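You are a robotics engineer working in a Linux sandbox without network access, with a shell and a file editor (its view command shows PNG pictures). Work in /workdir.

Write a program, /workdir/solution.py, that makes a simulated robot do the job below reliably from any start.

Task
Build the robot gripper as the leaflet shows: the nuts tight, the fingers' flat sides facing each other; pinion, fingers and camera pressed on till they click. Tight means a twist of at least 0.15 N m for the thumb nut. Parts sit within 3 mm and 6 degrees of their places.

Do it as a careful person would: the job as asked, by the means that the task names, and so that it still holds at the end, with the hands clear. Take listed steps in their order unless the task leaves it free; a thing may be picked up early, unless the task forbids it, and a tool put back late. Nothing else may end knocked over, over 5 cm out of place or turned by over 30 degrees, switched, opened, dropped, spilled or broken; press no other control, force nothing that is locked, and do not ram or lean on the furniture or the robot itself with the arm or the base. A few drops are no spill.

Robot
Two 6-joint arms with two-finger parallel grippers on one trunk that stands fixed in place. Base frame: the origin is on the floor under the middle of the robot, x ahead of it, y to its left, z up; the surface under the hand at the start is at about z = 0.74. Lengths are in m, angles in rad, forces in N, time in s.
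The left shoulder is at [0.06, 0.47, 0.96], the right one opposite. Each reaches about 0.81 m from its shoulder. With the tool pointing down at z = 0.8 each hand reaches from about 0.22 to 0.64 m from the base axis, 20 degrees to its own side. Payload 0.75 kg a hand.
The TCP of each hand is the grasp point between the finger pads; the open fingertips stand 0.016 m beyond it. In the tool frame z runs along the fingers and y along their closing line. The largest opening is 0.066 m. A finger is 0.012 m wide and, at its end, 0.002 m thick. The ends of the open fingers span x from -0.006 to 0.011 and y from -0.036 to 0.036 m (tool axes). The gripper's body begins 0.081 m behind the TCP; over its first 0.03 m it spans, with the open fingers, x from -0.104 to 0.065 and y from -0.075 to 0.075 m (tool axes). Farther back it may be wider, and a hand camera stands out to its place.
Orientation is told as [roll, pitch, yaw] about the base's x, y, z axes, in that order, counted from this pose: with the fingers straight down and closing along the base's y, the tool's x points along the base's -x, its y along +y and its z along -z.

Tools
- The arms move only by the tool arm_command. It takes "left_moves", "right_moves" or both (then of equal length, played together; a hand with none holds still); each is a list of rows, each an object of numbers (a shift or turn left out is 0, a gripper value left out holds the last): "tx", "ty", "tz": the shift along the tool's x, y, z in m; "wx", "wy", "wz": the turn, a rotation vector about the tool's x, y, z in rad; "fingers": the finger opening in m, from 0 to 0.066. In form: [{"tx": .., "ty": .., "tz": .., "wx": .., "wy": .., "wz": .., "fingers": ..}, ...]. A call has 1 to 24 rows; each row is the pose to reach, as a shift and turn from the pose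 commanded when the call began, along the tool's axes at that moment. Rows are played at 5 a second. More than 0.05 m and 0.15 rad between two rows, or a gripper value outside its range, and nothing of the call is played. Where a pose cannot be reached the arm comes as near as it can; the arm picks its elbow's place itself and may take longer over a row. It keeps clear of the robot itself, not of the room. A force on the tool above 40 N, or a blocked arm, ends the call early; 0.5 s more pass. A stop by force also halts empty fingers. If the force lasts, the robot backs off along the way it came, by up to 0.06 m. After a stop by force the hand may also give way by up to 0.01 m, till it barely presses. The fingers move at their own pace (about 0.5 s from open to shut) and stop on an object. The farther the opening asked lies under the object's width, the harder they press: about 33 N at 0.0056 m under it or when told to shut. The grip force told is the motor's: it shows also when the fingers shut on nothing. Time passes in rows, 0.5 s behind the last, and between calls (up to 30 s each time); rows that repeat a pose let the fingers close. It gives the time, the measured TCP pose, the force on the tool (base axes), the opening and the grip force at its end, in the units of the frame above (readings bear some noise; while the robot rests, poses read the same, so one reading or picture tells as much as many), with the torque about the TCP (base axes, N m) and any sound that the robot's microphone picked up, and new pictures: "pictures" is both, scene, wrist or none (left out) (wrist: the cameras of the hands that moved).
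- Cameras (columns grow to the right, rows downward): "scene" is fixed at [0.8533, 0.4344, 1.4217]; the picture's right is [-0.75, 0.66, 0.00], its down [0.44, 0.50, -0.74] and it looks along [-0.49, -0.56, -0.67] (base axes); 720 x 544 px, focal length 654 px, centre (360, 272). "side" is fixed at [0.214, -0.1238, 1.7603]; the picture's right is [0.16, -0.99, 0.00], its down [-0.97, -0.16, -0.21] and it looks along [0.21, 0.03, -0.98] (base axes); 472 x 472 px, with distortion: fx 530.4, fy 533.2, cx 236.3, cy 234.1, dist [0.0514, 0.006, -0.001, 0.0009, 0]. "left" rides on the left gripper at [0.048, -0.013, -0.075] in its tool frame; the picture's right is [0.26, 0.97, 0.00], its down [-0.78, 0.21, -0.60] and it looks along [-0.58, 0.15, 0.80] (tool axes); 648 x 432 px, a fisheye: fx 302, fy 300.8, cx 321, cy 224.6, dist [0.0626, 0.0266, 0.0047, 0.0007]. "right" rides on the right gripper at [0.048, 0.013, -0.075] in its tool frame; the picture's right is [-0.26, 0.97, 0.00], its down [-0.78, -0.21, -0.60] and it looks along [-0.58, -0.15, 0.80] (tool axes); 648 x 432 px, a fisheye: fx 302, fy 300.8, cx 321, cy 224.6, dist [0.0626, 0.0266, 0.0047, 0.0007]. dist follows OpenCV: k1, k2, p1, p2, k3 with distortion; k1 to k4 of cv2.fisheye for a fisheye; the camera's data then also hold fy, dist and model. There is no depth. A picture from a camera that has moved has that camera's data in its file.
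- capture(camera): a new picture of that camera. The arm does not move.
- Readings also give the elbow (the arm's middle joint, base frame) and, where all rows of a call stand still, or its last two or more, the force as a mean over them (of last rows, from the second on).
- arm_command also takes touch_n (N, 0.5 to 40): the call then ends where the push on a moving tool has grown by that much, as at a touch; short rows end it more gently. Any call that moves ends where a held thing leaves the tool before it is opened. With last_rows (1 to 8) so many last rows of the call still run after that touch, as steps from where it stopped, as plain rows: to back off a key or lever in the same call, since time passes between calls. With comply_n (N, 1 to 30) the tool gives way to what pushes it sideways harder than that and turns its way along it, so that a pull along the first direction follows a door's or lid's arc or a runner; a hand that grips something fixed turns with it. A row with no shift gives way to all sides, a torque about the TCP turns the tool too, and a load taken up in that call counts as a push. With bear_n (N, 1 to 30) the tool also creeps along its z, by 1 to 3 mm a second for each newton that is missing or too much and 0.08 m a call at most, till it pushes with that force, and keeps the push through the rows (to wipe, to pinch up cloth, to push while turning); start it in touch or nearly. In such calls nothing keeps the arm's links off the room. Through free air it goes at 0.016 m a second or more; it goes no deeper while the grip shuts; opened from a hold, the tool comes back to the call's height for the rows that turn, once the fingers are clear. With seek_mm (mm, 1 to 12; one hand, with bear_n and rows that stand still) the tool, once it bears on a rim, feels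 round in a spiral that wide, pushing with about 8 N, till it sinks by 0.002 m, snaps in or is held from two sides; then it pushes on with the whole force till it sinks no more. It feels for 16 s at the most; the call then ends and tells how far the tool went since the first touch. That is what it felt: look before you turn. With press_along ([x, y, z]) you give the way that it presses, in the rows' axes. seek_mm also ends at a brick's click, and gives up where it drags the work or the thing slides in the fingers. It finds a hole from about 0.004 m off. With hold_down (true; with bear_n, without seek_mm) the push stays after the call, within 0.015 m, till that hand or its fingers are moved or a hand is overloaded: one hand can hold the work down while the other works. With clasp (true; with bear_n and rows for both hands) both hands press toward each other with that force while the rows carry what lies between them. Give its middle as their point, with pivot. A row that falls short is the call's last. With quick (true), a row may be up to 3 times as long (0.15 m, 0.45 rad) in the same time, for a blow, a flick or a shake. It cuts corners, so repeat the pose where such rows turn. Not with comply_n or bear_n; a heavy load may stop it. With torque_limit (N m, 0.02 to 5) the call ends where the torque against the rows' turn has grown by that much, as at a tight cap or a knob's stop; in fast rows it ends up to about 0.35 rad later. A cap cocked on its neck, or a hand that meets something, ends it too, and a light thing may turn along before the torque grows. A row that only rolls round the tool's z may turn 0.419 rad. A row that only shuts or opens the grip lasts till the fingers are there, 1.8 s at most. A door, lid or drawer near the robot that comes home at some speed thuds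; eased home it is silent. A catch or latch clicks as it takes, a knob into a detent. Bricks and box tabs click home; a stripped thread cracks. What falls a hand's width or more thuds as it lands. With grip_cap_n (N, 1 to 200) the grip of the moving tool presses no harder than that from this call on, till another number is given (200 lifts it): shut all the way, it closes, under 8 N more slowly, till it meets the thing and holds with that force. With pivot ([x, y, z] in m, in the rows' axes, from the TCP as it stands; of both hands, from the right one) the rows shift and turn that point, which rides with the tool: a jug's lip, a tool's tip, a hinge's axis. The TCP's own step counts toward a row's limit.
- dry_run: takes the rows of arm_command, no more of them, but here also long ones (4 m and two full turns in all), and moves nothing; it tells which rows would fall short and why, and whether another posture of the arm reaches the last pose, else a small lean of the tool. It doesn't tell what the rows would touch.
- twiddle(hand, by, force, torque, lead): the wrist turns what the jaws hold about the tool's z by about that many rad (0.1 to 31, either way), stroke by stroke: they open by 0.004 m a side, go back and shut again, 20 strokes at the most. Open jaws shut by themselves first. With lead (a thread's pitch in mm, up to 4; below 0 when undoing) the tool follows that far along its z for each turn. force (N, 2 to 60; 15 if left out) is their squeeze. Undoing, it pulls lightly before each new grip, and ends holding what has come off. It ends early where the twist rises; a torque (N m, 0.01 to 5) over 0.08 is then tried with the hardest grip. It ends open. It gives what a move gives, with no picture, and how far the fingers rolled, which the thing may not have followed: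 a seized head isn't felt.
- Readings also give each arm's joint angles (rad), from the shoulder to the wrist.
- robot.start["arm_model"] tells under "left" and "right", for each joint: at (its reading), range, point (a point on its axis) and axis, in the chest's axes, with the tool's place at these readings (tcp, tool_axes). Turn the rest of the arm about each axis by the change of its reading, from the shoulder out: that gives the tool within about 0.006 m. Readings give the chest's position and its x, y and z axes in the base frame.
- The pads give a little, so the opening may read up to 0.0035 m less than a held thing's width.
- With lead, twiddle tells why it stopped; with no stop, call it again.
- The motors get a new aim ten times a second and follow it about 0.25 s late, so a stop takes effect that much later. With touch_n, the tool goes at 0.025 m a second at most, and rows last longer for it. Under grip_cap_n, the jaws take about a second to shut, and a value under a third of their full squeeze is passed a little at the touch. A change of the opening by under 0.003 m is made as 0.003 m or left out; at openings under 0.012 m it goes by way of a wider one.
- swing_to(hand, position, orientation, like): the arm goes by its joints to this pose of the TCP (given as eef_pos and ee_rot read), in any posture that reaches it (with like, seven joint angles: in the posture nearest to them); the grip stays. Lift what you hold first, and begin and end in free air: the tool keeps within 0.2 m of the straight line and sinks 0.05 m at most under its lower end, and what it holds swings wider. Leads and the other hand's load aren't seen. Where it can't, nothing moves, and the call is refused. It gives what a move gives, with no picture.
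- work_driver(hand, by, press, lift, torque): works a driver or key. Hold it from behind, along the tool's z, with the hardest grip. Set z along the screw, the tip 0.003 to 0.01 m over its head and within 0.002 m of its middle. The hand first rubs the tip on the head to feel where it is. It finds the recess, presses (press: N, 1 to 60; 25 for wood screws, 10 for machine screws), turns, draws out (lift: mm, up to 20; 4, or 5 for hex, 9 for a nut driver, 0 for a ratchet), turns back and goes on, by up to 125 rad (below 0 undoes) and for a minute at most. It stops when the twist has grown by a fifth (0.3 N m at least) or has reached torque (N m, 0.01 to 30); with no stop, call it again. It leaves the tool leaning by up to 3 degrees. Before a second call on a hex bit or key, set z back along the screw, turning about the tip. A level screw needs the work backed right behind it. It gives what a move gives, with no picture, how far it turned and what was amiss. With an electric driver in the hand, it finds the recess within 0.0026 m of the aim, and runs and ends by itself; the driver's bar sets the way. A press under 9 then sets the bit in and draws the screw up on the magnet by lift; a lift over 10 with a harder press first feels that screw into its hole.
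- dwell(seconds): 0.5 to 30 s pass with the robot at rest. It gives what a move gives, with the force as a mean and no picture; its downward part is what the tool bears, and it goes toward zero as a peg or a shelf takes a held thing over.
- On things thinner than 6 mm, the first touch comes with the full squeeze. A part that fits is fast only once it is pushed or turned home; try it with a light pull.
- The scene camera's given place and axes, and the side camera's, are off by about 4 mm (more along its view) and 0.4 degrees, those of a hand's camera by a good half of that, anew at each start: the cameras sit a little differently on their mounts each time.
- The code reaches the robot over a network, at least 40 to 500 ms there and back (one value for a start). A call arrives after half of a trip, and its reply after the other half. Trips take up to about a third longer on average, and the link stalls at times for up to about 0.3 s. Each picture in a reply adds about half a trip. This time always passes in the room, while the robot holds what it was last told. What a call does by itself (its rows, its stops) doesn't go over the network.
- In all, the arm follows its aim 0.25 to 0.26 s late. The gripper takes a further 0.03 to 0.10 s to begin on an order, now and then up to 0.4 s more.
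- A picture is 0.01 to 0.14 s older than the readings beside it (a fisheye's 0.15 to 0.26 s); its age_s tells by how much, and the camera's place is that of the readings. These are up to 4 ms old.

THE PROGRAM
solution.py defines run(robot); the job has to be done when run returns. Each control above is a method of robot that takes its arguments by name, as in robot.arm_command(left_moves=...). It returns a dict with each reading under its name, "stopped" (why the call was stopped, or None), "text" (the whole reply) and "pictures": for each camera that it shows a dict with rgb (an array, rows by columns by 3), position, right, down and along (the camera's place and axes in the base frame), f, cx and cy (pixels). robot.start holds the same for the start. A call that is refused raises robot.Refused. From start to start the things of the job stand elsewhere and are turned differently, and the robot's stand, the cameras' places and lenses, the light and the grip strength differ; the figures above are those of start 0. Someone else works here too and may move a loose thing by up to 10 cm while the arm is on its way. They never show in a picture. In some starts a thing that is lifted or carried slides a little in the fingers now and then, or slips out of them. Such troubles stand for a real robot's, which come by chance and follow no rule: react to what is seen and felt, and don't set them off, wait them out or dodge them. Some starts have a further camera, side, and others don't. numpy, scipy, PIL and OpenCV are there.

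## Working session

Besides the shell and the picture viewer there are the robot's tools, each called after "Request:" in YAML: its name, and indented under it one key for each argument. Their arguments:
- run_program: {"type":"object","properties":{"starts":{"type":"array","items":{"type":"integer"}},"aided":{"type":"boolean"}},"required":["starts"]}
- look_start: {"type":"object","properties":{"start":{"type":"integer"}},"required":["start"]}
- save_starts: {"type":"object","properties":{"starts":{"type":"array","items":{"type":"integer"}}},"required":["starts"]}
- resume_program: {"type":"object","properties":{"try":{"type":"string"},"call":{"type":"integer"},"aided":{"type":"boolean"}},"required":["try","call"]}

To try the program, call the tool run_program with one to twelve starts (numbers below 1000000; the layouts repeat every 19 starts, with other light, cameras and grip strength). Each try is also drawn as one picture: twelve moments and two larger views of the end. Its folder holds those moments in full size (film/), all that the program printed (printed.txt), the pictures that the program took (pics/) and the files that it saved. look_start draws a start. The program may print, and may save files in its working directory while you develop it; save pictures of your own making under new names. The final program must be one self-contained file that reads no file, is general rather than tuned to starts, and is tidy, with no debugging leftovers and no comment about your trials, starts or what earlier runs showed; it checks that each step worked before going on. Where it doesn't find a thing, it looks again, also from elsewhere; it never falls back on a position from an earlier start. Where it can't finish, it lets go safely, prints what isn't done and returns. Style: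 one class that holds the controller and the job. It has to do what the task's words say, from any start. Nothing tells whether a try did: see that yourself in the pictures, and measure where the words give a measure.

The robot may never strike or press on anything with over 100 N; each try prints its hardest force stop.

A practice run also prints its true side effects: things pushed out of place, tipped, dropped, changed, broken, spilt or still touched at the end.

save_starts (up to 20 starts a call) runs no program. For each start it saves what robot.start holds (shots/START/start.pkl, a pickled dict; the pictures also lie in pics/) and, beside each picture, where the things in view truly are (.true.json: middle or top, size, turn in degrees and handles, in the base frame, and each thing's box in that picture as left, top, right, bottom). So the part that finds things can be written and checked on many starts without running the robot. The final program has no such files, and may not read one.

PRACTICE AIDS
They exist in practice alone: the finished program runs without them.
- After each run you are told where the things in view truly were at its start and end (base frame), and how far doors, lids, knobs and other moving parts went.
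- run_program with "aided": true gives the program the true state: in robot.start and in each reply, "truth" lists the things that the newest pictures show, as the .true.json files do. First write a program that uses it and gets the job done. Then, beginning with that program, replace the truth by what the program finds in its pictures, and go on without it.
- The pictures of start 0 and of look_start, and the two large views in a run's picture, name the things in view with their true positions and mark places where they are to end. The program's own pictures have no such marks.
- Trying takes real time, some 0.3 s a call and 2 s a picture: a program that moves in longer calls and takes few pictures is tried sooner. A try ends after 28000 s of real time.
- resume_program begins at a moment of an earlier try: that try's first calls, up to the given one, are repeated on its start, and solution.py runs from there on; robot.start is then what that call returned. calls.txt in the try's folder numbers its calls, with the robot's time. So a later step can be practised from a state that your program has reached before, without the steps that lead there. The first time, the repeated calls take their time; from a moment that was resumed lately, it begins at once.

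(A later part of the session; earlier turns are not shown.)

```bash
cd /workdir && cat src/i_fit.py
```

```text
from h_hand import *


class Fitter(Handler):

    # ------------------------------------------------------------ watching the work

    def on_slider(self, slider):
        """The fitted parts that ride on one of the racks, or for 0 those that are fixed on the base."""
        return [step.part for step in self.steps if step.part and step.slider == slider]

    def assembly(self, *without):
        """The base and the fitted parts, with their poses in the base's axes."""
        return [(self.base_shape, np.eye(4))] + [(step.part.kind.shape, step.part.place) for step in self.steps
                                                 if step.part and not any(step.part is part for part in without)]

    def held(self, view, base):
        """What the hand of a view holds, with its pose in the base's axes."""
        load = view.arm.load
        return [(load.kind.shape, inverse(base) @ view.tool @ load.hold)] if load else []

    def set_place(self, part, offset):
        part.place = shift(offset) @ part.goal
        part.pose = self.base @ part.place

    def sight_assembly(self, view, guess):
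        """The pose of the base by a picture of it and of the parts that are fixed on it; the guess if too little shows.

        The base stands level, so only half of the guess's tilt is carried over."""
        guess = nudged(guess, np.r_[0, 0, 0, 0.5 * turn_vector(turn_onto(guess[:3, 2], UP))], move(guess, UP * 0.06))
        sliding = self.on_slider(-1) + self.on_slider(1)
        others = [(shape, guess @ N) for shape, N in self.held(view, guess) + [(part.kind.shape, part.place) for part in sliding]]
        bodies, sights = self.assembly(*sliding), [(view, view.camera)]
        found = fit(bodies, guess, sights, np.repeat([0.002, 0.01], 3), (5, 4, 3, 2, 1.5, 1, 1), None, others)
        if found.support < 0.45 and found.count > 50:
            for start in [self.base] + [shift(0.003 * way) @ guess for way in (X, -X, Y, -Y, UP)]:
                other = fit(bodies, start, sights, np.repeat([0.003, 0.03], 3), (7, 5, 3, 2, 1.5, 1, 1), None, others)
                found = max(found, other, key=lambda item: item.support)
        self.note('assembly', view, found, guess)
        return found.pose if found.support > 0.3 and found.count > 50 else guess

    def keep_up_with(self, seen):
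        """Take the base to be where it is seen, if that shows that the mat has been pushed aside."""
        way = (seen - self.base)[:3, 3] * (1, 1, 0)
        if np.linalg.norm(way) > 3 * MM:
            self.base = pose(rot_z(np.arctan2(seen[1, 0], seen[0, 0])), self.base[:3, 3] + way)
            self.note('log', 'REBASE', way * 1e3)
            for step in self.steps:
                if step.part:
                    step.part.pose = self.base @ step.part.place

    def slid_by(self, slider):
        """How far along the track a rack is known to be from its place."""
        return sum((part.place - part.goal)[1, 3] for part in self.on_slider(slider)[:1])

    def sight_slider(self, view, base, slider):
        """The displacement of a rack, with what is on it, from its place; None if the picture does not show it."""
        group, camera, ys = self.on_slider(slider), inverse(base) @ view.camera, slider * np.arange(-13, 11) * MM
        bodies, others = [(part.kind.shape, part.goal) for part in group], self.assembly(*group) + self.held(view, base)
        patch = make_patch(view, camera, move(group[0].goal, group[0].kind.shape.middle), 0.048, 100)
        counts, sums = colour_fills(patch, [[(shape, shift(Y * y) @ N) for shape, N in bodies] for y in ys], others)
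        best = np.argmax(sums - 1.5 * np.abs(ys - self.slid_by(slider)) / MM)
        found = fit(bodies, shift(Y * ys[best]), [(view, camera)], (0.0004, 0.0015, 0.0004, 0.004, 0.008, 0.01),
                    (3, 2, 1.5, 1, 1), None, others)
        self.note('slider', view, base, slider, found, bodies, ys[best], counts[best], sums[best])
        if sums[best] < 30 + 0.25 * counts[best]:
            return None
        for part in group:
            self.set_place(part, Y * (move(found.pose, PEG * (1, slider, 1))[1] - PEG[1] * slider))
        return found.pose

    def sight_part(self, view, base, part):
        """By a picture: whether a fitted part is there at all, and whether it sits where it should."""
        shape, camera, others = part.kind.shape, inverse(base) @ view.camera, self.assembly(part)
        found = fit([(shape, np.eye(4))], part.place, [(view, camera)], np.repeat([0.002, 0.03], 3), (5, 4, 3, 2, 1.5, 1, 1),
                    None, others)
        patch = make_patch(view, camera, move(found.pose, shape.middle), 1.1 * shape.radius, 64)
        (count,), (total,) = colour_fills(patch, [[(shape, found.pose)]], others)
        off = np.linalg.norm(move(found.pose, shape.middle) - move(part.place, shape.middle))
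        there = found.support + 0.4 * total / (count + 30) > 0.5 and found.count > 30
        self.note('placed', view, part, found, base, total / (count + 30))
        return there, there and off < 3 * MM and unlike(part.kind, found.pose, part.place) < 0.1 + 0.1 * part.kind.round

    def check_part(self, part, views, strictly=True):
        """Tell by these views, and if they leave doubt by further ones, whether a fitted part is on its place."""
        for k in range(3):
            if k == len(views):
                views.append(self.close_view(part, views))
            base = self.sight_assembly(views[k], self.base)
            for slider in filter(self.on_slider, (-1, 1)):
                self.sight_slider(views[k], base, slider)
            if self.sight_part(views[k], base, part)[strictly]:
                return True
        return False

    def confirm(self, step, views):
        """Count a fitted part as loose again if it is not seen on its place."""
        part = step.part
        if not self.check_part(part, views, not part.kind.clicks and step.name not in ('nut', 'pad') and step.doubts < 2):
            part.step, step.part, step.done = None, None, False
            step.doubts += 1
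            raise Trouble(f'the {step.name} is not on its place')

    def observe(self, arm, job):
        """From the last picture: how far the held part is from its goal, in the base's axes."""
        view = self.hand_view(arm)
        self.check_hold(arm, view)
        job.base = self.sight_assembly(view, job.base)
        if job.step.slider and self.on_slider(job.step.slider):
            seen, mouth = self.sight_slider(view, job.base, job.step.slider), job.place[:3, 3] + UP * job.step.depth
            way = Y * self.slid_by(job.step.slider) if seen is None else move(seen, mouth) - mouth
            job.goal = shift(way * (1, 1, 0)) @ job.place
        return self.misplacement(arm, job)

    def misplacement(self, arm, job):
        at = inverse(job.base) @ arm.tool @ arm.load.hold
        return np.r_[at[:3, 3] - job.goal[:3, 3], turn_vector(at[:3, :3] @ job.goal[:3, :3].T)]

    # ------------------------------------------------------------ fitting a part

    def joints_for(self, arm, job, offset):
        """The joint angles that put the held part at an offset from its goal, by what was learnt so far."""
        M = shift(offset) @ job.goal
        return backward(arm.shoulder, self.base @ nudged(M, job.bias, M[:3, 3]) @ inverse(arm.load.hold))

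    def push(self, arm, force):
        """The lead of the joints that makes the hand press its part down with a force."""
        return -force * jacobian(arm.shoulder, arm.q, (arm.tool @ arm.load.hold)[:3, 3])[2] / STIFFNESS

    def land(self, arm, job, aside, high, low, in_air=False):
        """Hop to one height over the goal and come down to another, each joint always from the same side; learn from it."""
        top, end = (self.joints_for(arm, job, np.r_[aside, height]) for height in (high, low))
        if top[2] < 0.2 or not np.isfinite(strain(arm, end)) and not job.landings:
            raise Trouble(f'the {job.step.name} cannot reach its place as it is held')
        (sag, friction), level = leads(arm, end), np.array([1, 0, 0, 1, 0, 1])
        drag = friction * np.where(level, 1, np.sign(end - top))
        rise = backward(arm.shoulder, shift((0, 0, max(0, high - self.misplacement(arm, job)[2]))) @ arm.tool)
        aims = [rise + sag - drag * (1 - level)] * 2 + [top + sag - drag * (1 + level)]
        n = int((high - low) / 0.002) + 1
        aims += [top + (end - top) * k / n + sag + drag * (1 - 3 * level * max(0, 1 - k / 3)) for k in range(1, n + 1)]
        meant, hold = shift(np.r_[aside, low]) @ job.goal, arm.load.hold
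        self.drive(arm, aims + aims[-1:], pictures='wrist')
        off = self.observe(arm, job)
        at = inverse(job.base) @ arm.tool @ hold
        error = np.r_[(at - meant)[:2, 3], np.clip((at - meant)[2, 3], -0.005, 0.005) * in_air,
                      turn_vector(at[:3, :3] @ meant[:3, :3].T)]
        limit = np.repeat([0.008, 0.06], 3)
        job.bias = np.clip(job.bias - error * max(0.35, 0.8 / (1 + job.landings / 2)), -limit, limit)
        job.landings += 1
        self.note('try', job, off, arm, aside)
        return off

    def approach(self, arm, job):
        """Bring the held part just over its goal; gives how far it is from that goal."""
        depth, at_goal = job.step.depth, self.base @ job.goal @ inverse(arm.load.hold)
        self.travel(arm, shift((0, 0, depth + 0.018)) @ at_goal, rest=1, pictures='wrist')
        self.observe(arm, job)
        self.keep_up_with(job.base)
        for _ in range(3):
            off = self.land(arm, job, (0, 0), depth + 0.015, depth + 0.007, True)
            if abs(off[2] - depth - 0.007) < 0.005 or job.step.name == 'nut':
                break
        return off

    def likely_spots(self, misses):
        """Where to try next, beside where the goal is seen: the likeliest spot that the misses so far leave."""
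        steps = np.linspace(-2.5, 2.5, 21) * MM
        grid = np.stack(np.meshgrid(steps, steps), -1)
        chance = np.exp(-0.5 * (grid ** 2).sum(-1) / (0.7 * MM) ** 2)
        for miss in misses:
            chance *= 1 - 0.7 * np.exp(-0.5 * ((grid - miss) ** 2).sum(-1) / (0.45 * MM) ** 2)
        return grid.reshape(-1, 2)[cv2.GaussianBlur(chance, (0, 0), 2).argmax()]

    def engage(self, arm, job):
        """Set the part down on its place again and again till it goes in, and let it sink; gives the height left."""
        depth = job.step.depth
        while job.landings < 20 and (job.landings < 4 or self.has_room(arm, job)):
            off = self.land(arm, job, self.likely_spots(job.misses), depth + 0.007, depth - 0.006)
            left, aside = off[2], np.hypot(*off[:2])
            if self.has_clicked(job):
                return 0
            job.misses.append(off[:2])
            if job.step.name == 'pad' and left > depth + 0.002:
                self.learn_from_rim(arm, job, left)
            if left < depth - 0.0022 and aside < job.kind.play:
                left = self.sink(arm, job, left)
                if left < off[2] - 0.003 or left < job.kind.drop + 0.003 or self.has_clicked(job):
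                    return left
            if left < depth - 0.0012 and aside < job.kind.snug:
                return left
        raise Trouble(f'the {job.step.name} does not go on')

    def learn_from_rim(self, arm, job, height):
        """A part that stands on the rim of its place is at the rim's height; put its distance from the camera right by that."""
        sight = unit(move(arm.load.hold, job.kind.shape.middle) - arm.mount[:3, 3])
        excess = np.clip(height - job.step.depth + 0.5 * MM, -0.005, 0.005)
        arm.load.hold = shift(sight * excess / max(0.6, -arm.tool[2, :3] @ sight)) @ arm.load.hold
        job.misses = []

    def has_room(self, arm, job):
        """Whether the fingers, as they now hold the part, can follow it all the way to its place."""
        tool = self.base @ shift(UP * job.kind.drop) @ job.goal @ inverse(arm.load.hold)
        return self.clearance(arm, tool, arm.load.width, self.obstacles(), False) > -1.5 * MM

    def has_clicked(self, job):
        return job.kind.clicks and 'snap' in self.sounds

    def sink(self, arm, job, height):
        """Lower a part that has gone in till it meets something; gives the height left."""
        start, whole = arm.tool, height - job.kind.drop + (0 if job.kind.drop else 0.003)
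        stages = max(1, int(np.ceil(whole / 0.007)))
        for k in range(stages):
            a, b = (shift(-UP * max(whole, 0) * i / stages) @ start for i in (k, k + 1))
            self.follow(arm, self.straight(arm, a, b, 0.002), rest=1)
            if arm.tool[2, 3] - b[2, 3] > 0.0045:
                break
        self.note('sink', job, arm, height - start[2, 3] + arm.tool[2, 3])
        return height - start[2, 3] + arm.tool[2, 3]

    def press(self, arm, job, left):
        """Press the part home, harder stage by stage till it clicks if it is one that does; tells whether it is home."""
        start, lead = arm.tool, self.lag(arm) - leads(arm, arm.q)[0]
        for force in job.kind.forces:
            if self.has_clicked(job) or arm.force[2] > 32 or (start - arm.tool)[2, 3] > max(left, 0) + 0.004 + job.kind.snug:
                break
            q = backward(arm.shoulder, shift(UP * (arm.tool - start)[2, 3]) @ start)
            before, lead = lead, self.push(arm, force)
            stopped = self.send(arm, [q + leads(arm, q)[0] + before + (lead - before) * share for share in (0.4, 0.7, 1, 1)])
            self.note('press', job, arm, force, (arm.tool - start)[2, 3])
            if stopped or force > 20 and left - (start - arm.tool)[2, 3] > job.step.depth - 0.003 > 0.005:
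                break
        self.relax(arm, pictures='wrist')
        if job.kind.clicks:
            return self.has_clicked(job)
        off = self.observe(arm, job)
        self.note('home', job, off, arm)
        if job.step.name == 'pad':
            return self.covers_tip(arm, job, off)
        return np.hypot(*off[:2]) < job.kind.play and -0.004 < off[2] < job.kind.drop + 0.0035

    def covers_tip(self, arm, job, off):
        """Whether a pad that was pressed down is on the finger's tip, or still on its rim; beside it, it is taken back."""
        if off[2] > job.step.depth / 2:
            self.learn_from_rim(arm, job, off[2])
            return False
        view, finger = self.hand_view(arm), self.on_slider(job.step.slider)[1]
        shows = contrast(view, inverse(job.base) @ view.camera, FINGER_TIP, finger.place, 'red').inside > -0.75
        if shows or np.hypot(*off[:2]) > job.kind.play or off[2] < -0.01:
            raise Trouble('the pad went down beside the finger')
        return True

    def fit_part(self, step):
        arm, goal = self.fetch(step)
        arm.load.job = Rec(step=step, kind=arm.load.kind, base=self.base, place=goal, goal=goal, bias=np.r_[UP * 0.0015, 0, 0, 0],
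                           landings=0, misses=[], caught=False)
        self.note('fetched', step, arm, arm.load.job)
        self.finish_part(arm, arm.load.job)

    def finish_part(self, arm, job):
        self.sounds = ''
        if job.step.name == 'nut':
            return self.start_nut(arm, job)
        self.approach(arm, job)
        if not any(self.press(arm, job, self.engage(arm, job)) for _ in range(5 if job.kind.snug else 3)):
            raise Trouble(f'the {job.step.name} does not go home')
        self.leave(arm, job)
        self.glide(arm, self.raised(arm, arm.tool, 0.02), fingers=WIDEST, rest=1, pictures='wrist')
        self.confirm(job.step, [self.hand_view(arm)])

    def leave(self, arm, job):
        """Let go of a part that is on its place."""
        part, step = arm.load.part, job.step
        gap = next((gap for gap in (0.005, 0.003) if self.clearance(
            arm, arm.tool, min(WIDEST, arm.load.width + 2 * gap), self.obstacles(), False) > MM), 0.002)
        offset = Y * self.slid_by(step.slider) + UP * NUT_RUN * (step.name == 'nut')
        part.step, step.part, part.goal = step, part, job.place
        try:
            self.let_go(arm, gap)
        finally:
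            self.set_place(part, offset)

    # ------------------------------------------------------------ the racks' places along the track

    def straddle(self, point, opening):
        """The arm, and its tool's pose, whose fingers stand best to both sides of a point along the track."""
        options, things = [], self.obstacles()
        for arm, yaw, tilt in itertools.product(self.arms, (0, np.pi), (0, 0.15, -0.15, 0.3, -0.3, 0.45, -0.45, 0.6, -0.6)):
            R = rot_z(yaw) @ DOWN @ rot_y(tilt)
            tool = self.base @ pose(R, point - R @ PADS)
            cost = strain(arm, backward(arm.shoulder, np.array([tool, shift(UP * 0.05) @ tool]))).max() + 2 * tilt ** 2
            options.append((cost + 0.1 * arm.parked, arm, tool))
        for cost, arm, tool in sorted(options, key=lambda option: option[0]):
            if np.isfinite(cost) and self.clearance(arm, tool, opening, things) > 0.5 * MM:
                return arm, tool
        raise Trouble('no hand has room to shift the rack')

    def align_slider(self, slider, play):
        """Bring a rack back to its place along the track, between the closing fingers of an empty hand."""
        width = 0.018 if len(self.on_slider(slider)) > 1 else 0.0096
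        for _ in range(6):
            y = self.slid_by(slider)
            if abs(y) < play:
                return
            left = y - np.clip(y, -0.007, 0.007)
            target, opening = PEG * (1, slider, 1) + Y * left, width + 2 * (abs(y - left) + 0.004)
            arm, tool = self.straddle(target, opening)
            view = self.look_from(arm, tool @ shift((0, 0, -0.025)), fingers=opening)
            base = self.sight_assembly(view, self.base)
            self.sight_slider(view, base, slider)
            if abs(self.slid_by(slider) - y) > 0.0015 or abs(self.slid_by(slider)) < play:
                continue
            if not self.come_down(arm, shift(move(base, target) - move(self.base, target)) @ tool):
                raise Trouble('the hand met something beside the rack')
            for _ in range(3):
                base = self.sight_assembly(self.look_again(arm), base)
                aside = (move(inverse(base) @ arm.tool, PADS) - target)[1]
                if abs(aside) < 0.6 * MM:
                    break
                self.glide(arm, shift(-aside * base[:3, 1]) @ arm.tool, rest=1)
            self.work_fingers(arm, width)
            self.note('nudge', arm, y, aside)
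            self.work_fingers(arm, opening)
            for part in self.on_slider(slider):
                self.set_place(part, Y * left)
            self.glide(arm, arm.tool @ shift((0, 0, -0.025)), rest=1, pictures='wrist')
            view = self.hand_view(arm)
            self.sight_slider(view, self.sight_assembly(view, base), slider)
        if abs(self.slid_by(slider)) > play + MM:
            raise Trouble('a rack does not stay on its place')
```

```bash
cd /workdir && cat src/j_nut.py src/k_job.py; ls runs/047_start138; ls runs/047_start138/pics/*.png | wc -l; cat dev/raw.py
```

```text
from i_fit import *


class Nuts(Fitter):

    # ------------------------------------------------------------ the thumb nuts

    def can_turn_at(self, arm, tool, things):
        q = backward(arm.shoulder, tool)
        return np.isfinite(strain(arm, q)) and q[2] > 0.55 and self.clearance(arm, tool, NUT_OPENING, things, False) > MM

    def arc(self, tool, centre, steps):
        """Tool poses on a clockwise turn about an upright axis."""
        return [nudged(tool, np.r_[0, 0, 0, -UP * STROKE_STEP * k], centre) for k in range(steps + 1)]

    def free_steps(self, arm, tools, things):
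        """How many steps a hand that holds a nut can make through some poses; -1 if it cannot even begin."""
        return next((k for k, tool in enumerate(tools) if not self.can_turn_at(arm, tool, things)), len(tools)) - 1

    def start_nut(self, arm, job):
        """Set a nut on its stud and turn it in a little; once the thread may have taken, it is not lifted again."""
        step, things, options = job.step, self.obstacles(), []
        for place in [job.place, *step.place @ job.kind.alike]:
            on_stud = self.base @ shift(UP * step.depth) @ place
            tool = on_stud @ inverse(arm.load.hold)
            steps = self.free_steps(arm, self.arc(tool, on_stud[:3, 3], 16), things)
            high = strain(arm, backward(arm.shoulder, shift(UP * 0.015) @ tool))
            options.append((STROKE_STEP * steps - 3 * high if steps >= 0 else -np.inf, max(steps, 0), place))
        _, steps, job.place = max(options, key=lambda option: option[0])
        job.goal = job.place
        off = self.approach(arm, job)
        job.caught = off[2] < step.depth + 0.0015 and np.hypot(*off[:2]) < 2 * MM
        while job.landings < 16:
            if not job.caught:
                off = self.land(arm, job, (0, 0), step.depth + 0.007, step.depth - 0.005)
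            job.caught = np.hypot(*off[:2]) < 2.2 * MM
            if job.caught:
                start = shift(-job.base[:3, :3] @ (off[:3] - UP * (step.depth - 0.003))) @ arm.tool
                path = backward(arm.shoulder, np.array(self.arc(start, (start @ arm.load.hold)[:3, 3], steps)))
                self.follow(arm, path, rest=1, pictures='wrist')
                off = self.observe(arm, job)
                self.note('started', job, off, steps)
                job.caught = np.hypot(*off[:2]) < (2.2 if off[2] < step.depth - 0.5 * MM else 1.5) * MM
                if job.caught:
                    step.turned, step.firm_at = STROKE_STEP * steps, None
                    self.relax(arm)
                    return self.leave(arm, job)
                self.follow(arm, path[::-1])
        raise Trouble('the nut does not take on its stud')

    def best_stroke(self, centre, things):
        """The arm, its first tool pose and the number of steps for the longest turn of a nut whose middle is at a point."""
        options = []
        for arm, tilt in itertools.product(self.arms, (0, 0.2, -0.2, 0.35, -0.35, 0.5, -0.5, 0.65, -0.65, 0.8, -0.8)):
            if any(option[0] > 4.5 * (1 - 0.5 * abs(tilt)) for option in options):
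                continue
            turns = [rot_z(-a) @ DOWN @ rot_y(tilt) for a in np.arange(0, 2 * np.pi, STROKE_STEP)]
            tools = [pose(R, centre - R @ PADS) for R in turns]
            free = [self.can_turn_at(arm, tool, things) for tool in tools]
            for i, tool in enumerate(tools):
                if free[i] and not free[i - 1]:
                    steps = min((free[i:] + free[:i]).index(False) - 1, 40)
                    options.append((min(STROKE_STEP * steps, 4.5) * (1 - 0.5 * abs(tilt)) - 0.1 * arm.parked, arm, tool, steps))
        if not options or max(option[0] for option in options) < 0.3:
            raise Trouble('no hand can turn the nut')
        return max(options, key=lambda option: option[0])[1:]

    def twist_felt(self, arm):
        """The clockwise twist that the hand puts on what it holds, by how far its last joint trails the command."""
        return STIFFNESS[5] * (self.lag(arm)[5] - FRICTION[5]) / -arm.tool[2, 2]

    def tighten(self, step):
        """Turn a nut that has taken on its stud down, stroke by stroke, till it holds a firm twist."""
        nut, seat = step.part, self.base @ step.place @ shift(UP * NUT_GRIP)
        arm, first, steps = self.best_stroke(seat[:3, 3], self.obstacles(nut))
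        first = inverse(seat) @ first
        view = self.look_from(arm, self.base @ step.place @ shift(UP * 0.03) @ first @ shift((0, 0, -0.015)), fingers=NUT_OPENING)
        base, poses, most = self.sight_assembly(view, self.base), [], step.turned + 12 * 2 * np.pi
        if not self.sight_part(view, base, nut)[0]:
            self.confirm(step, [])
            self.travel(self.use(arm), view.tool, fingers=NUT_OPENING)
        self.keep_up_with(base)
        base = shift(move(base, step.place[:3, 3]) - move(self.base, step.place[:3, 3])) @ self.base
        while step.turned < most:
            seat = base @ shift(nut.place[:3, 3] + UP * NUT_GRIP)
            if poses:
                back = [M for M in poses[::-1] if angle_of(M @ inverse(poses[0])) > STROKE_STEP / 2]
                self.follow(arm, backward(arm.shoulder, np.array(back + [seat @ first] * 2)))
            elif not self.come_down(arm, seat @ first):
                raise Trouble('the hand met something beside the nut')
            self.work_fingers(arm, 0)
            if not NUT_HELD[0] < arm.opening < NUT_HELD[1]:
                raise Trouble('the fingers did not close on the nut as they should')
            poses = self.arc(seat @ first, seat[:3, 3], steps)
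            done, tight = self.stroke(arm, poses, step.turned / (2 * np.pi))
            step.turned += STROKE_STEP * done
            self.set_place(nut, UP * max(0, NUT_RUN - 0.9 * PITCH * step.turned / (2 * np.pi)))
            self.note('stroke', step, arm, done, len(poses), tight)
            self.relax(arm)
            self.work_fingers(arm, NUT_OPENING)
            if tight and self.has_seated(step):
                self.glide(arm, arm.tool @ shift((0, 0, -0.035)), rest=1, pictures='wrist')
                return self.check_nut(step, self.hand_view(arm))
            poses = poses[:round(done) + 1]
        raise Trouble('the nut does not get tight')

    def has_seated(self, step):
        """A firm twist counts if it first comes at the end of the thread, or if a new grip meets it again at once."""
        before, step.firm_at = step.firm_at, step.turned
        return step.turned > FULL_RUN if before is None else step.turned - before < 0.7

    def check_nut(self, step, view):
        """A nut that takes a firm twist is tight only if it has come down on the keeper, by sight and by its turns."""
        known = step.part.place[2, 3] - step.part.goal[2, 3]
        self.set_place(step.part, np.zeros(3))
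        signs = [self.check_part(step.part, [view]), step.turned > FULL_RUN]
        if not (all(signs) if step.doubts < 2 else any(signs)):
            step.doubts += 1
            self.set_place(step.part, UP * max(known, 2 * MM))
            raise Trouble('the nut has not come down')

    def stroke(self, arm, poses, turns):
        """Turn a gripped nut, which has had so many turns, through some tool poses; gives the steps made and whether it is tight.

        Where the twist rises the hand creeps on and feels it; near the thread's end some of the way is kept for that."""
        path = backward(arm.shoulder, shift(-UP * 0.003) @ np.array(poses))
        path = np.array([np.interp(np.arange(5 * len(path) - 4) / 5, np.arange(len(path)), angles) for angles in path.T]).T
        near_end = (turns + len(poses) * STROKE_STEP / (2 * np.pi)) * PITCH > NUT_RUN - 0.8 * MM and len(poses) > 6
        needed = max(0.15, TIGHT - 0.05 * max(0, turns - NUT_RUN / PITCH - 0.5))
        done, end = 0, len(path) - 1 - 15 * near_end
        while done + 5 <= end:
            stopped = self.send(arm, self.aims_along(arm, path[done + 5:end + 1:5], rest=1), torque_limit=0.16)
            done = max(done, int(np.argmin(np.abs(path - arm.q) @ (1, 1, 1, 1, 1, 5)))) if stopped else end - (end - done) % 5
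            self.note('turned', arm, stopped, self.twist_felt(arm))
            if arm.opening < NUT_HELD[0]:
                raise Trouble('the nut slipped out of the fingers')
            if stopped or near_end and self.twist_felt(arm) > 0.11:
                for done in range(done + 2, min(done + 17, len(path)), 2):
                    self.follow(arm, path[done - 1:done + 1], rest=1)
                    self.note('creep', arm, done, self.twist_felt(arm))
                    if self.twist_felt(arm) > needed:
                        return done / 5, True
        return done / 5, False
from j_nut import *


class Job(Nuts):

    # ------------------------------------------------------------ the job

    def recover(self):
        """Get the hands clear and empty after a step went wrong."""
        for arm in self.arms:
            job = arm.load and arm.load.job
            if job and (job.caught or self.has_clicked(job)):
                self.leave(arm, job)
            elif arm.load and np.linalg.norm((arm.tool @ arm.load.hold - arm.load.part.pose)[:3, 3]) < 0.008:
                self.let_go(arm, 0.004)
            elif arm.load:
                arm.load.job = None
                self.glide(arm, self.raised(arm, arm.tool, 0.035))
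                self.stow(arm)
            elif not arm.parked:
                self.work_fingers(arm, min(WIDEST, arm.opening + 0.012))
                self.glide(arm, self.raised(arm, arm.tool @ shift((0, 0, -0.025)), 0.01))

    def persist(self, action, *arguments):
        """Try something till it works, with the hands cleared after each failure."""
        for attempt in range(10):
            try:
                if attempt:
                    self.recover()
                action(*arguments)
                return True
            except (Trouble, self.robot.Refused, ValueError, IndexError, StopIteration, cv2.error) as trouble:
                self.note('trouble', trouble)
                self.trouble = trouble
        return False

    def take_step(self, step):
        if not step.part:
            self.bring_forward()
            self.fit_part(step)
        if step.name == 'nut':
            self.tighten(step)
        for slider in (-1, 1):
            self.align_slider(slider, WORKING_PLAY)
        step.done = True

    def review(self):
        """Look once more at the parts that could still have come off or slid, and put them right."""
        for step in self.steps:
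            if step.name in ('pad', 'finger') and step.done:
                self.confirm(step, [])
                self.align_slider(step.slider, FINAL_PLAY)

    def build(self):
        while not all(step.done for step in self.steps):
            step = next(step for step in self.steps if not step.done)
            if not self.persist(self.take_step, step):
                return False
            self.note('done', step)
            if all(step.done for step in self.steps) and not self.persist(self.review):
                return False
        return True

    def withdraw(self):
        for arm in self.arms:
            if not arm.parked or arm.load:
                self.park(arm)

    def run(self):
        built = self.persist(self.calibrate) and self.persist(self.survey)
        self.note('ready')
        self.finish(built and self.build())

    def finish(self, built):
        if not built:
            left = ', '.join(step.name for step in self.steps if not step.done) or 'the last check'
            print(f'Not done: {left} ({self.trouble}).')
            self.persist(self.recover)
        self.persist(self.withdraw)
calls.txt
film
film.png
pics
printed.txt
solution.py
201
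import sys,glob,cv2,numpy as np,os
run,a,b=sys.argv[1],int(sys.argv[2]),int(sys.argv[3]); crop=eval(sys.argv[4]) if len(sys.argv)>4 else (0,432,0,648); w=int(sys.argv[5]) if len(sys.argv)>5 else 320
F=[f for f in sorted(glob.glob('/workdir/runs/%s/pics/*.png'%run)) if a<=int(os.path.basename(f).split('_')[0])<=b]
T=[]
for f in F:
    im=cv2.imread(f)[crop[0]:crop[1],crop[2]:crop[3]]; im=cv2.resize(im,(w,w*im.shape[0]//im.shape[1]),interpolation=cv2.INTER_CUBIC)
    cv2.putText(im,os.path.basename(f)[:-4],(2,12),0,0.45,(0,0,255),1); T.append(im)
n=max(1,1600//w); T+=[T[0]*0]*(-len(T)%n)
cv2.imwrite('/workdir/tmp/a.png',np.vstack([np.hstack(T[i:i+n]) for i in range(0,len(T),n)]))
print(len(F))
```

```bash
cd /workdir && ls runs/047_start138/pics/*.png | xargs -n1 basename | tr '\n' ' ' | sed 's/.png//g'; cat src/d_kit.py
```

```text
000_left 000_right 000_scene 000_side 006_scene 008_right 009_right 011_right 012_right 014_right 015_right 017_right 021_left 022_left 024_left 025_left 027_left 028_left 030_left 032_left 033_left 035_left 036_left 038_left 042_right 043_right 045_right 046_right 048_right 049_right 051_right 055_right 056_right 060_right 063_right 068_right 071_right 074_right 077_right 078_right 079_right 084_right 087_right 088_right 092_left 096_left 098_left 103_left 106_right 110_right 111_right 112_right 113_right 120_right 123_right 127_left 128_left 132_left 133_left 137_left 141_right 144_right 145_right 146_right 147_right 152_right 155_right 156_right 157_right 161_right 162_right 163_right 164_right 168_right 172_right 173_right 174_right 177_right 178_right 179_right 181_right 185_right 188_right 189_right 193_left 196_left 198_left 203_left 206_right 209_right 211_right 212_right 213_right 215_right 217_right 220_right 221_right 225_left 226_left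 229_left 232_left 236_left 239_right 243_right 244_right 245_right 246_right 248_right 251_right 252_right 253_right 257_right 258_right 259_right 260_right 261_right 262_right 264_right 265_right 267_right 268_right 273_right 362_right 363_right 364_right 367_right 368_right 369_right 370_right 371_right 373_right 374_right 380_right 433_right 434_right 435_right 438_right 440_right 441_right 442_right 443_right 448_right 503_right 504_right 506_right 509_right 510_right 511_right 515_right 516_right 517_right 518_right 519_right 524_right 577_right 578_right 579_right 582_right 585_right 586_right 587_right 591_right 594_right 595_right 597_right 600_right 601_right 602_right 603_right 604_right 609_right 612_right 613_right 614_right 617_right 618_right 620_right 621_right 625_right 628_right 629_right 630_right 633_right 634_right 635_right 636_right 637_right 644_right 647_right 648_right 650_right 653_right 655_right 656_right 658_right 663_right 666_right 667_right 670_left 673_right 674_right from c_arm import *


# ---------------------------------------------------------------- the kit

X, Y = np.eye(3)[:2]
MAT_TOP, MAT_THICKNESS, RAIL_TOP = 0.75, 0.01, 0.012

# The corners of the mat and of the area that is searched, and the studs (mm), in the axes of the gripper's base.
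MAT_LOW, MAT_HIGH = np.array([-0.185, -0.36]), np.array([0.115, 0.36])
WORK_LOW, WORK_HIGH = np.array([-0.21, -0.46]), np.array([0.2, 0.46])
STUDS = [(x, y) for x in (22.5, -22.5) for y in (62, -62)]

# How far a fit may shift and turn a loose part that lies level, and one that leans on something.
LEVEL_SPREAD, LEANING_SPREAD = (0.004, 0.004, 0.0015, 0.02, 0.02, 0.2), (0.006, 0.006, 0.006, 0.12, 0.12, 0.2)

# The cost of changing a grip; the opening that a radian of slant adds; the slants at which a hand may come to a part.
REGRIP, SLANT_WIDTH = 1.5, 0.016
SLANTS = np.array([(angle, roll, pitch) for roll in (0, 0.1, -0.1, 0.2, -0.2) for pitch in (0, 0.065)
                   for angle in (0, 0.2, -0.2, 0.35, -0.35, 0.5, -0.5, 0.6, -0.6, 0.7, -0.7, 0.8, -0.8)])

# A rack's peg, and how far a rack may be off along the track during the work and at its end.
PEG, WORKING_PLAY, FINAL_PLAY = np.array([0, 32, 74.5]) * MM, 3.5 * MM, 1.5 * MM

# The upper end of a finger's tip, which a pad hides when it is on.
FINGER_TIP = make_shape([block(-5.45, 5.45, -6.9, -2.1, 54, 64.8)])

# A nut: its thread's pitch and length, the turn (rad) that brings it down, and the twist (N m) that it is given.
PITCH, NUT_RUN, TIGHT = 0.001, 0.0062, 0.26
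FULL_RUN = 0.93 * 2 * np.pi * NUT_RUN / PITCH

# The height at which a nut is gripped, the opening round it and on it, and the turn (rad) of one row of a stroke.
NUT_GRIP, NUT_OPENING, NUT_HELD, STROKE_STEP = 0.011, 0.031, (0.016, 0.0235), 0.13


def base_shape():
    solids = [block(-30, 30, -74, 74, 0, 6, 4), block(-62, -29, -16, 16, 0, 6)]
    solids += frame((-15.4, 15.4, -36.9, 14.9), (-12.4, 12.4, -33.9, 11.9), 6, 18)
    solids += frame((-57.1, -40.8, -10.2, 10.2), (-53.2, -44.7, -6.25, 6.25), 6, 20)
    solids += [rod(x, y, 6, 6, 42) for x, y in STUDS]
    red = make_shape(solids, step=1.5, colours=('red',))
    for x, y in STUDS:
        a, b = np.sign([x, y])
        solids += [rod(x, y, 2.9, 42, 67.4), rod(x, y, 2.9, 67.4, 68.4, 2),
                   block(*sorted([a * 30.4, a * 38.4]), *sorted([b * 56.4, b * 74.4]), 0, 8),
                   block(*sorted([a * 12.4, a * 38.4]), *sorted([b * 74.4, b * 82.4]), 0, 8)]
    return make_shape(solids, step=1.5, colours=('red', 'white')), red


def fixture_shapes():
    """What is fixed on the mat: the holders of the keepers, the camera and the fingers, and what lies flat."""
    solids = dict(rails=[block(30, 106, y - 4, y + 4, 0, 12) for y in (180, 260)], socket=[block(-24, -6, 309, 331, 0, 14)],
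                  pegs=[block(-34.5, -27, y - 3.7, y + 3.7, 0, 8) for y in (-155, -210)],
                  flat=[block(-127, -111, y - 11, y + 11, 0, 1) for y in (-152, -262)] + [block(-180, -162, -67, 67, 0, 0.5)])
    return Rec(**{name: make_shape(own, step=3, colours=('white', 'grey', 'black')) for name, own in solids.items()})


def before_leaflet(points):
    """How far points in the base's axes stay from the leaflet, which leans back behind the middle of the mat."""
    return np.maximum((0.15 - points[..., 0]) * 0.92 + (points[..., 2] + MAT_THICKNESS) * 0.39, np.abs(points[..., 1]) - 0.25)


def part_shapes():
    rim = outline(-30, 30, -74, 74, 0, 4)
    ends = [np.vstack([rim[:10], [[-30, 52, 0], [30, 52, 0]]]), np.vstack([rim[10:], [[30, -52, 0], [-30, -52, 0]]])]
    track = [block(-30, 30, -74, 74, 0, 4, 4), block(17.3, 30, -53, 53, 4, 15), block(-30, -17.3, -53, 53, 4, 15),
             block(-9, 9, -53, 53, 4, 8)] + [(e + [0, 0, 4], e + [0, 0, 15]) for e in ends]
    track_holes = [(circle(x, y, z, 3.4), s) for x, y in STUDS for z, s in ((15, 1), (0, -1))]
    return {
        'servo': make_shape([block(-11.9, 11.9, -22.4, 22.4, 0, 33.9, 1), rod(0, 11, 4, 33.9, 45), rod(0, 11, 2.9, 45, 50.6)],
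                            [(circle(x, y, 34.2, 1.5, 12), 1) for x in (9, -9) for y in (19.5, -19.5)]),
        'track': make_shape(track, track_holes + [(circle(0, 0, 8, 5.3), 1), (circle(0, 0, 0, 5.3), -1)], 1.5),
        'pinion': make_shape([rod(0, 0, 10.35, 0, 6.6), rod(0, 0, 6.35, 6.6, 15.8)], [(circle(0, 0, 0, 3.15), -1)]),
        'rack': make_shape([block(9.3, 17, 0, 62, 0, 10), block(-8, 9.3, 0, 20, 4, 10), block(-8, 8, 0, 20, 10, 18),
                            block(-3.8, 3.8, 5.2, 14.8, 18, 29)]),
        'keeper': make_shape([block(-7.5, 7.5, -74, 74, 0, 4, 3.5)],
                             [(circle(0, y, z, 3.4), s) for y in (62, -62) for z, s in ((4, 1), (0, -1))], 1.5),
        'nut': make_shape([rod(0, 0, 10.7, 4, 16), rod(0, 0, 6.5, 0, 4)],
                          [(circle(0, 0, 16, 3.1), 1), (circle(0, 0, 0, 3.1), -1)]),
        'finger': make_shape([block(-8, 8, -9, 9, 0, 11.8), (outline(-8, 8, -9, 9, 11.8), outline(-8, 8, -9, -0.1, 48)),
                              block(-5.45, 5.45, -6.9, -2.1, 48, 64.8)], [(outline(-4, 4, -5, 5, 0), -1)]),
        'pad': make_shape([block(-8.8, 8.8, -5.8, 5.8, 0.1, 21.8)]),
        'camera': make_shape([block(-10.75, 10.75, -12.8, 12.8, 11.5, 34.3, 1.2), block(-4, 4, -6, 6, 0, 11.5),
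                              rod(0, 0, 6.9, 34.3, 42.9)], [(circle(0, 0, 42.9, 4.6), 1)]),
    }


def make_kit():
    """Each kind of part: its colours, its count, the turns that leave it alike, and its holds.

    A hold is a point (mm), the line along which the fingers close, the width there (mm) and a cost;
    holds that cost 1 or more serve only to move a part on the mat."""
    half, full = [np.eye(3), rot_z(np.pi)], [rot_z(a) for a in np.arange(24) * np.pi / 12]
    dark = ('grey', 'black', 'white')
    kinds = [
        Rec(name='servo', colours=('black',) + dark, count=1, alike=half[:1],
            holds=[((0, y, z), X, 24, abs(y) / 40 + (z - 23) / 20) for y in (-10, 0, 10) for z in (23, 30)]
            + [((0, 0, 23), Y, 45, 0.1), ((0, 0, 30), Y, 45, 0.5), ((0, -10, 17), UP, 34, 1)]),
        Rec(name='track', colours=('white',), count=1, alike=half,
            holds=[((0, y, z), X, 60, (y / 40) ** 2 + (z - 8) / 12) for y in (-39, -20, 0, 20, 39) for z in (8, 13)]),
        Rec(name='pinion', colours=('orange', 'yellow'), count=1, alike=full,
            holds=[((0, 0, 13), X, 13, 0), ((0, 0, 15.5), X, 13, 0.1), ((0, 0, 5.5), X, 20, 0.9), ((0, 0, 2), X, 20, 1),
                   ((0, 0, 8), UP, 16, 1.5)]),
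        Rec(name='rack', colours=('blue',), count=2, alike=half[:1],
            holds=[((0, 10, 13), Y, 20, 0), ((0, 10, 17), Y, 20, 0.3), ((0, 10, 18.5), X, 16, 0.35),
                   ((0, 10, 24), X, 7.6, 0.5), ((0, 10, 24), Y, 9.6, 0.5), ((-5, 10, 11), Y, 20, 0.5), ((6, 10, 8), Y, 20, 1)]
            + [((13.15, y, 7), X, 7.7, 1) for y in (32, 52)] + [((13.15, y, 5), UP, 10, 1) for y in (32, 52)]),
        Rec(name='keeper', colours=('white',), count=2, alike=half + [rot_x(np.pi), rot_y(np.pi)],
            holds=[((0, y, z), X, 15, (y / 60) ** 2 + abs(y) / 300 + cost)
                   for y in (-48, -15, 0, 15, 48) for z, cost in ((3.5, 0), (0.5, 0), (5, 0.3), (-1, 0.3))]),
        Rec(name='nut', colours=('yellow', 'orange'), count=4, alike=full,
            holds=[((0, 0, 10), X, 21.5, 0), ((0, 0, 14), X, 21.5, 0.4), ((0, 0, 6), X, 21.5, 1), ((0, 0, 8), UP, 16, 1.5)]),
        Rec(name='finger', colours=('red',), count=2, alike=half[:1],
            holds=[((0, -3, z), X, 16, abs(z - 25) / 40) for z in (8, 15, 25, 35, 44)]
            + [((0, 0, 8), Y, 18, 1), ((0, -4.5, 56), X, 10.9, 1), ((0, -4.5, 56), Y, 4.8, 1)]),
        Rec(name='pad', colours=('black',) + dark, count=2, alike=half,
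            holds=[((0, 0, z), line, width, cost + abs(z - 11) / 15) for z in (6, 11, 16)
                   for line, width, cost in ((X, 18, 0), (Y, 12, 1))]
            + [((0, y, 11), X, 18, cost) for y, cost in ((-3, 0.5), (3, 0.5), (-5, 1), (5, 1))] + [((0, 0, 11), UP, 22, 1.5)]),
        Rec(name='camera', colours=dark, count=1, alike=half,
            holds=[((0, 0, z), line, width, abs(z - 22) / 20) for z in (17, 22, 30) for line, width in ((Y, 26), (X, 22))]),
    ]
    shapes = part_shapes()
    for kind in kinds:
        kind.shape = kind.core = kind.hull = shapes[kind.name]
        if kind.name == 'pinion':
            kind.core = make_shape([rod(0, 0, 9, 0, 2), rod(0, 0, 6, 2, 16)])
            kind.hull = make_shape([rod(0, 0, 10.35, 0, 8), rod(0, 0, 6.35, 8, 16)])
        kind.shape.colours, kind.colour = kind.colours, kind.colours[0]
        kind.centre = centre_of(kind.core)
        kind.round = len(kind.alike) == len(full)
        looks = kind.alike + [rot_x(np.pi), rot_y(np.pi)] * (kind.name == 'pad')
        kind.alike, kind.looks_alike = (np.array([pose(R, kind.shape.middle - R @ kind.shape.middle) for R in turns])
                                        for turns in (kind.alike, looks))
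        kind.rests = distinct(kind, resting_ups(kind.core), 0.1)
        kind.ups = np.array([N[:3, :3] @ up for up in kind.rests for N in kind.alike])
        kind.stands = kind.rests[:1] + [up for up in kind.rests[1:] if kind.round and abs(up[2]) < 0.3
                                        or footing(kind, turn_onto(up, UP), unit(circle(0, 0, 0, 1))).min() > 0.2]
        kind.leans = distinct(kind, spread_directions(110), 0.22)
        kind.edge_count = mean_edge_count(kind.shape)
        kind.upright = 3 if kind.name == 'nut' else 1.5
        kind.dip, kind.drop = (2.5 * MM, 3 * MM) if kind.name == 'keeper' else (0, 0)
        kind.clicks = kind.name in ('pinion', 'finger', 'camera')
        kind.forces = (14, 21, 27, 32, 36, 36) if kind.clicks else {'keeper': (), 'pad': (12, 22, 22)}.get(kind.name, (10,))
        kind.play = {'rack': 8, 'pad': 4.5}.get(kind.name, 2.8) * MM
        kind.snug = {'camera': 1.5, 'pad': 4.5}.get(kind.name, 0) * MM
        kind.grips = None
    return {kind.name: kind for kind in kinds}


def mean_edge_count(shape):
    """How many edge points a picture of a shape shows on average."""
    counts = []
    for way in spread_directions(12):
        f1, f2 = shape.n1 @ way, shape.n2 @ way
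        facing = np.where(shape.kind == 1, f1 * f2 < 0, np.maximum(f1, f2) > 0.03)
        counts.append((~blocked(shape, shape.middle + way, shape.points[facing])).sum())
    return np.mean(counts)


def spread_directions(n):
    z, a = 1 - (2 * np.arange(n) + 1) / n, np.arange(n) * np.pi * (3 - np.sqrt(5))
    return np.stack([np.sqrt(1 - z * z) * np.cos(a), np.sqrt(1 - z * z) * np.sin(a), z], -1)


def centre_of(shape):
    cloud = np.stack(np.meshgrid(*np.linspace(shape.low, shape.high, 25)[1::2].T), -1).reshape(-1, 3)
    return cloud[depth_in(shape, cloud) > 0].mean(0)


def resting_ups(shape):
    """The directions, in a shape's axes, that point up when it rests on a level surface."""
    centre = centre_of(shape)
    faces = np.unique(ConvexHull(shape.corners).equations.round(6), axis=0)
    heights = -(faces[:, :3] @ centre + faces[:, 3])
    feet = centre + faces[:, :3] * heights[:, None]
    stable = (feet @ faces[:, :3].T + faces[:, 3]).max(1) < 1e-6
    return -faces[stable, :3][np.argsort(faces[stable, 2])]


def at_rest(kind, M):
    return (kind.ups @ M[2, :3]).max() > 0.995


def footing(kind, R, ways):
    """How far a part that rests turned by R can be tilted toward each of some level directions before it topples."""
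    corners = (kind.core.corners - kind.centre) @ R.T
    low = corners[:, 2].min()
    return np.arctan2((corners[corners[:, 2] < low + 0.05 * MM] @ ways.T).max(0), -low)


def tipped(kind, M, grips):
    """For each grip, a pose on one edge from which a part tips to its rest at M, and that keeps the hand more upright."""
    shape, fingers = kind.shape, (M @ grips)[:, :3, 2]
    ways = unit(fingers * (1, 1, 0))
    angles = np.clip(np.arccos(np.clip(-fingers[:, 2], -1, 1)) - 0.5, 0, 0.55 * np.maximum(footing(kind, M[:3, :3], ways), 0))
    poses = np.tile(M, (len(grips), 1, 1))
    poses[:, :3, :3] = Rotation.from_rotvec(np.cross(UP, ways) * angles[:, None]).as_matrix() @ M[:3, :3]
    poses[:, :2, 3] = (move(M, shape.middle) - poses[:, :3, :3] @ shape.middle)[:, :2]
    poses[:, 2, 3] = move(M, shape.corners)[:, 2].min() - (poses[:, 2, :3] @ shape.corners.T).min(1)
    return poses


def distinct(kind, ups, angle):
    kept = []
    for up in ups:
        if all((kind.alike[:, :3, :3] @ up @ other).max() < np.cos(angle) for other in kept):
            kept.append(up)
    return kept


def turn_onto(a, b):
    """The shortest rotation that takes direction a to direction b."""
    axis = np.cross(a, b)
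    if np.linalg.norm(axis) < 1e-6:
        return np.eye(3) if a @ b > 0 else turn(np.pi * unit(np.cross(a, X if abs(a[0]) < 0.9 else Y)))
    return turn(unit(axis) * np.arctan2(np.linalg.norm(axis), a @ b))


def laid(shape, R, xy, floor):
    """The pose of a shape turned by R, with its middle over xy, that just touches a floor."""
    return pose(R, np.r_[xy - (R @ shape.middle)[:2], floor - (shape.corners @ R[2]).min()])


def postures(kind, ups, steps):
    """Rotations that bring each of these directions up, at so many headings; of alike ones only one."""
    out = []
    for up in ups:
        same = int((kind.alike[:, :3, :3] @ up @ up > 0.9999).sum())
        out += [rot_z(2 * np.pi * i / steps) @ turn_onto(up, UP) for i in range(max(1, steps // same))]
    return out


def distance_between(a, A, b, B, reach=0.02):
    """The distance between two shapes at poses A and B (negative inside each other), counted up to a reach."""
    least = reach
    if np.linalg.norm(move(A, a.middle) - move(B, b.middle)) < a.radius + b.radius + reach:
        D = inverse(A) @ B
        for shape, points in ((a, move(D, b.points)), (b, move(inverse(D), a.points))):
            points = points[((points > shape.low - least) & (points < shape.high + least)).all(1)]
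            if len(points):
                least = min(least, -depth_in(shape, points).max())
    return least


def grips_of(kind):
    """All ways to hold a part: the tool's pose in the part's axes, the part's width there, and a cost."""
    if kind.grips is None:
        found = []
        for (point, line, width, cost), sign, a in itertools.product(kind.holds, (1, -1), np.radians(np.arange(0, 360, 7.5))):
            z = turn(line * a) @ (X if line[2] else -UP)
            R = np.stack([np.cross(sign * line, z), sign * line, z], 1)
            grip = pose(R, np.array(point) * MM - R @ PADS)
            if distance_between(PALM, grip, kind.hull, np.eye(4)) > 3 * MM and all(
                    distance_between(JAW, grip @ N, kind.hull, np.eye(4), 0.002) > 0.3 * MM for N in jaw_poses((width + 2) * MM)):
                turns = kind.alike[:12] if kind.round and not line[2] else [np.eye(4)]
                found += [(N @ grip, width * MM, cost) for N in turns]
        poses, widths, costs = map(np.array, zip(*found))
        kind.grips = Rec(poses=poses, widths=widths, costs=costs.astype(np.float32))
    return kind.grips


def slanted(tools, slant):
    """Tool poses turned about their finger pads by a slant: angles about the upright and about their own x and y."""
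    at_pads = tools @ pose(rot_x(slant[1]) @ rot_y(slant[2]), PADS)
    at_pads[..., :3, :3] = rot_z(slant[0]) @ at_pads[..., :3, :3]
    return at_pads @ shift(-PADS)


def unlike(kind, A, B):
    """The angle between two poses of a part, short of the turns that leave its outline alike."""
    traces = np.einsum('ij,nji->n', A[:3, :3].T @ B[:3, :3], kind.looks_alike[:, :3, :3])
    return float(np.arccos(np.clip((traces.max() - 1) / 2, -1, 1)))


def steps_of_leaflet():
    """The leaflet's steps: the kind of part, its pose in the base's axes, how deep it goes on (mm), and its slider.

    A slider is a rack with its finger and pad; it is free to move along the track."""
    half = rot_z(np.pi)
    steps = [('servo', None, (0, -11, 6), 12, 0), ('track', None, (0, 0, 42), 26.4, 0), ('pinion', None, (0, 0, 51), 5.6, 0),
             ('rack', None, (0, -42, 46), 11, -1), ('rack', half, (0, 42, 46), 11, 1),
             ('keeper', None, (22.5, 0, 57), 11.4, 0), ('keeper', None, (-22.5, 0, 57), 11.4, 0)]
    steps += [('nut', None, (x, y, 61.5), 6.9, 0) for x, y in STUDS]
    steps += [('finger', half, (0, -32, 65), 10, -1), ('finger', None, (0, 32, 65), 10, 1),
              ('pad', None, (0, -27.5, 113.2), 16.3, -1), ('pad', None, (0, 27.5, 113.2), 16.3, 1),
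              ('camera', None, (-49, 0, 8.5), 11.5, 0)]
    return [Rec(number=number, name=name, place=pose(R, np.array(p) * MM), depth=depth * MM, slider=slider,
                part=None, done=False, doubts=0, turned=0, firm_at=None)
            for number, (name, R, p, depth, slider) in enumerate(steps)]
```

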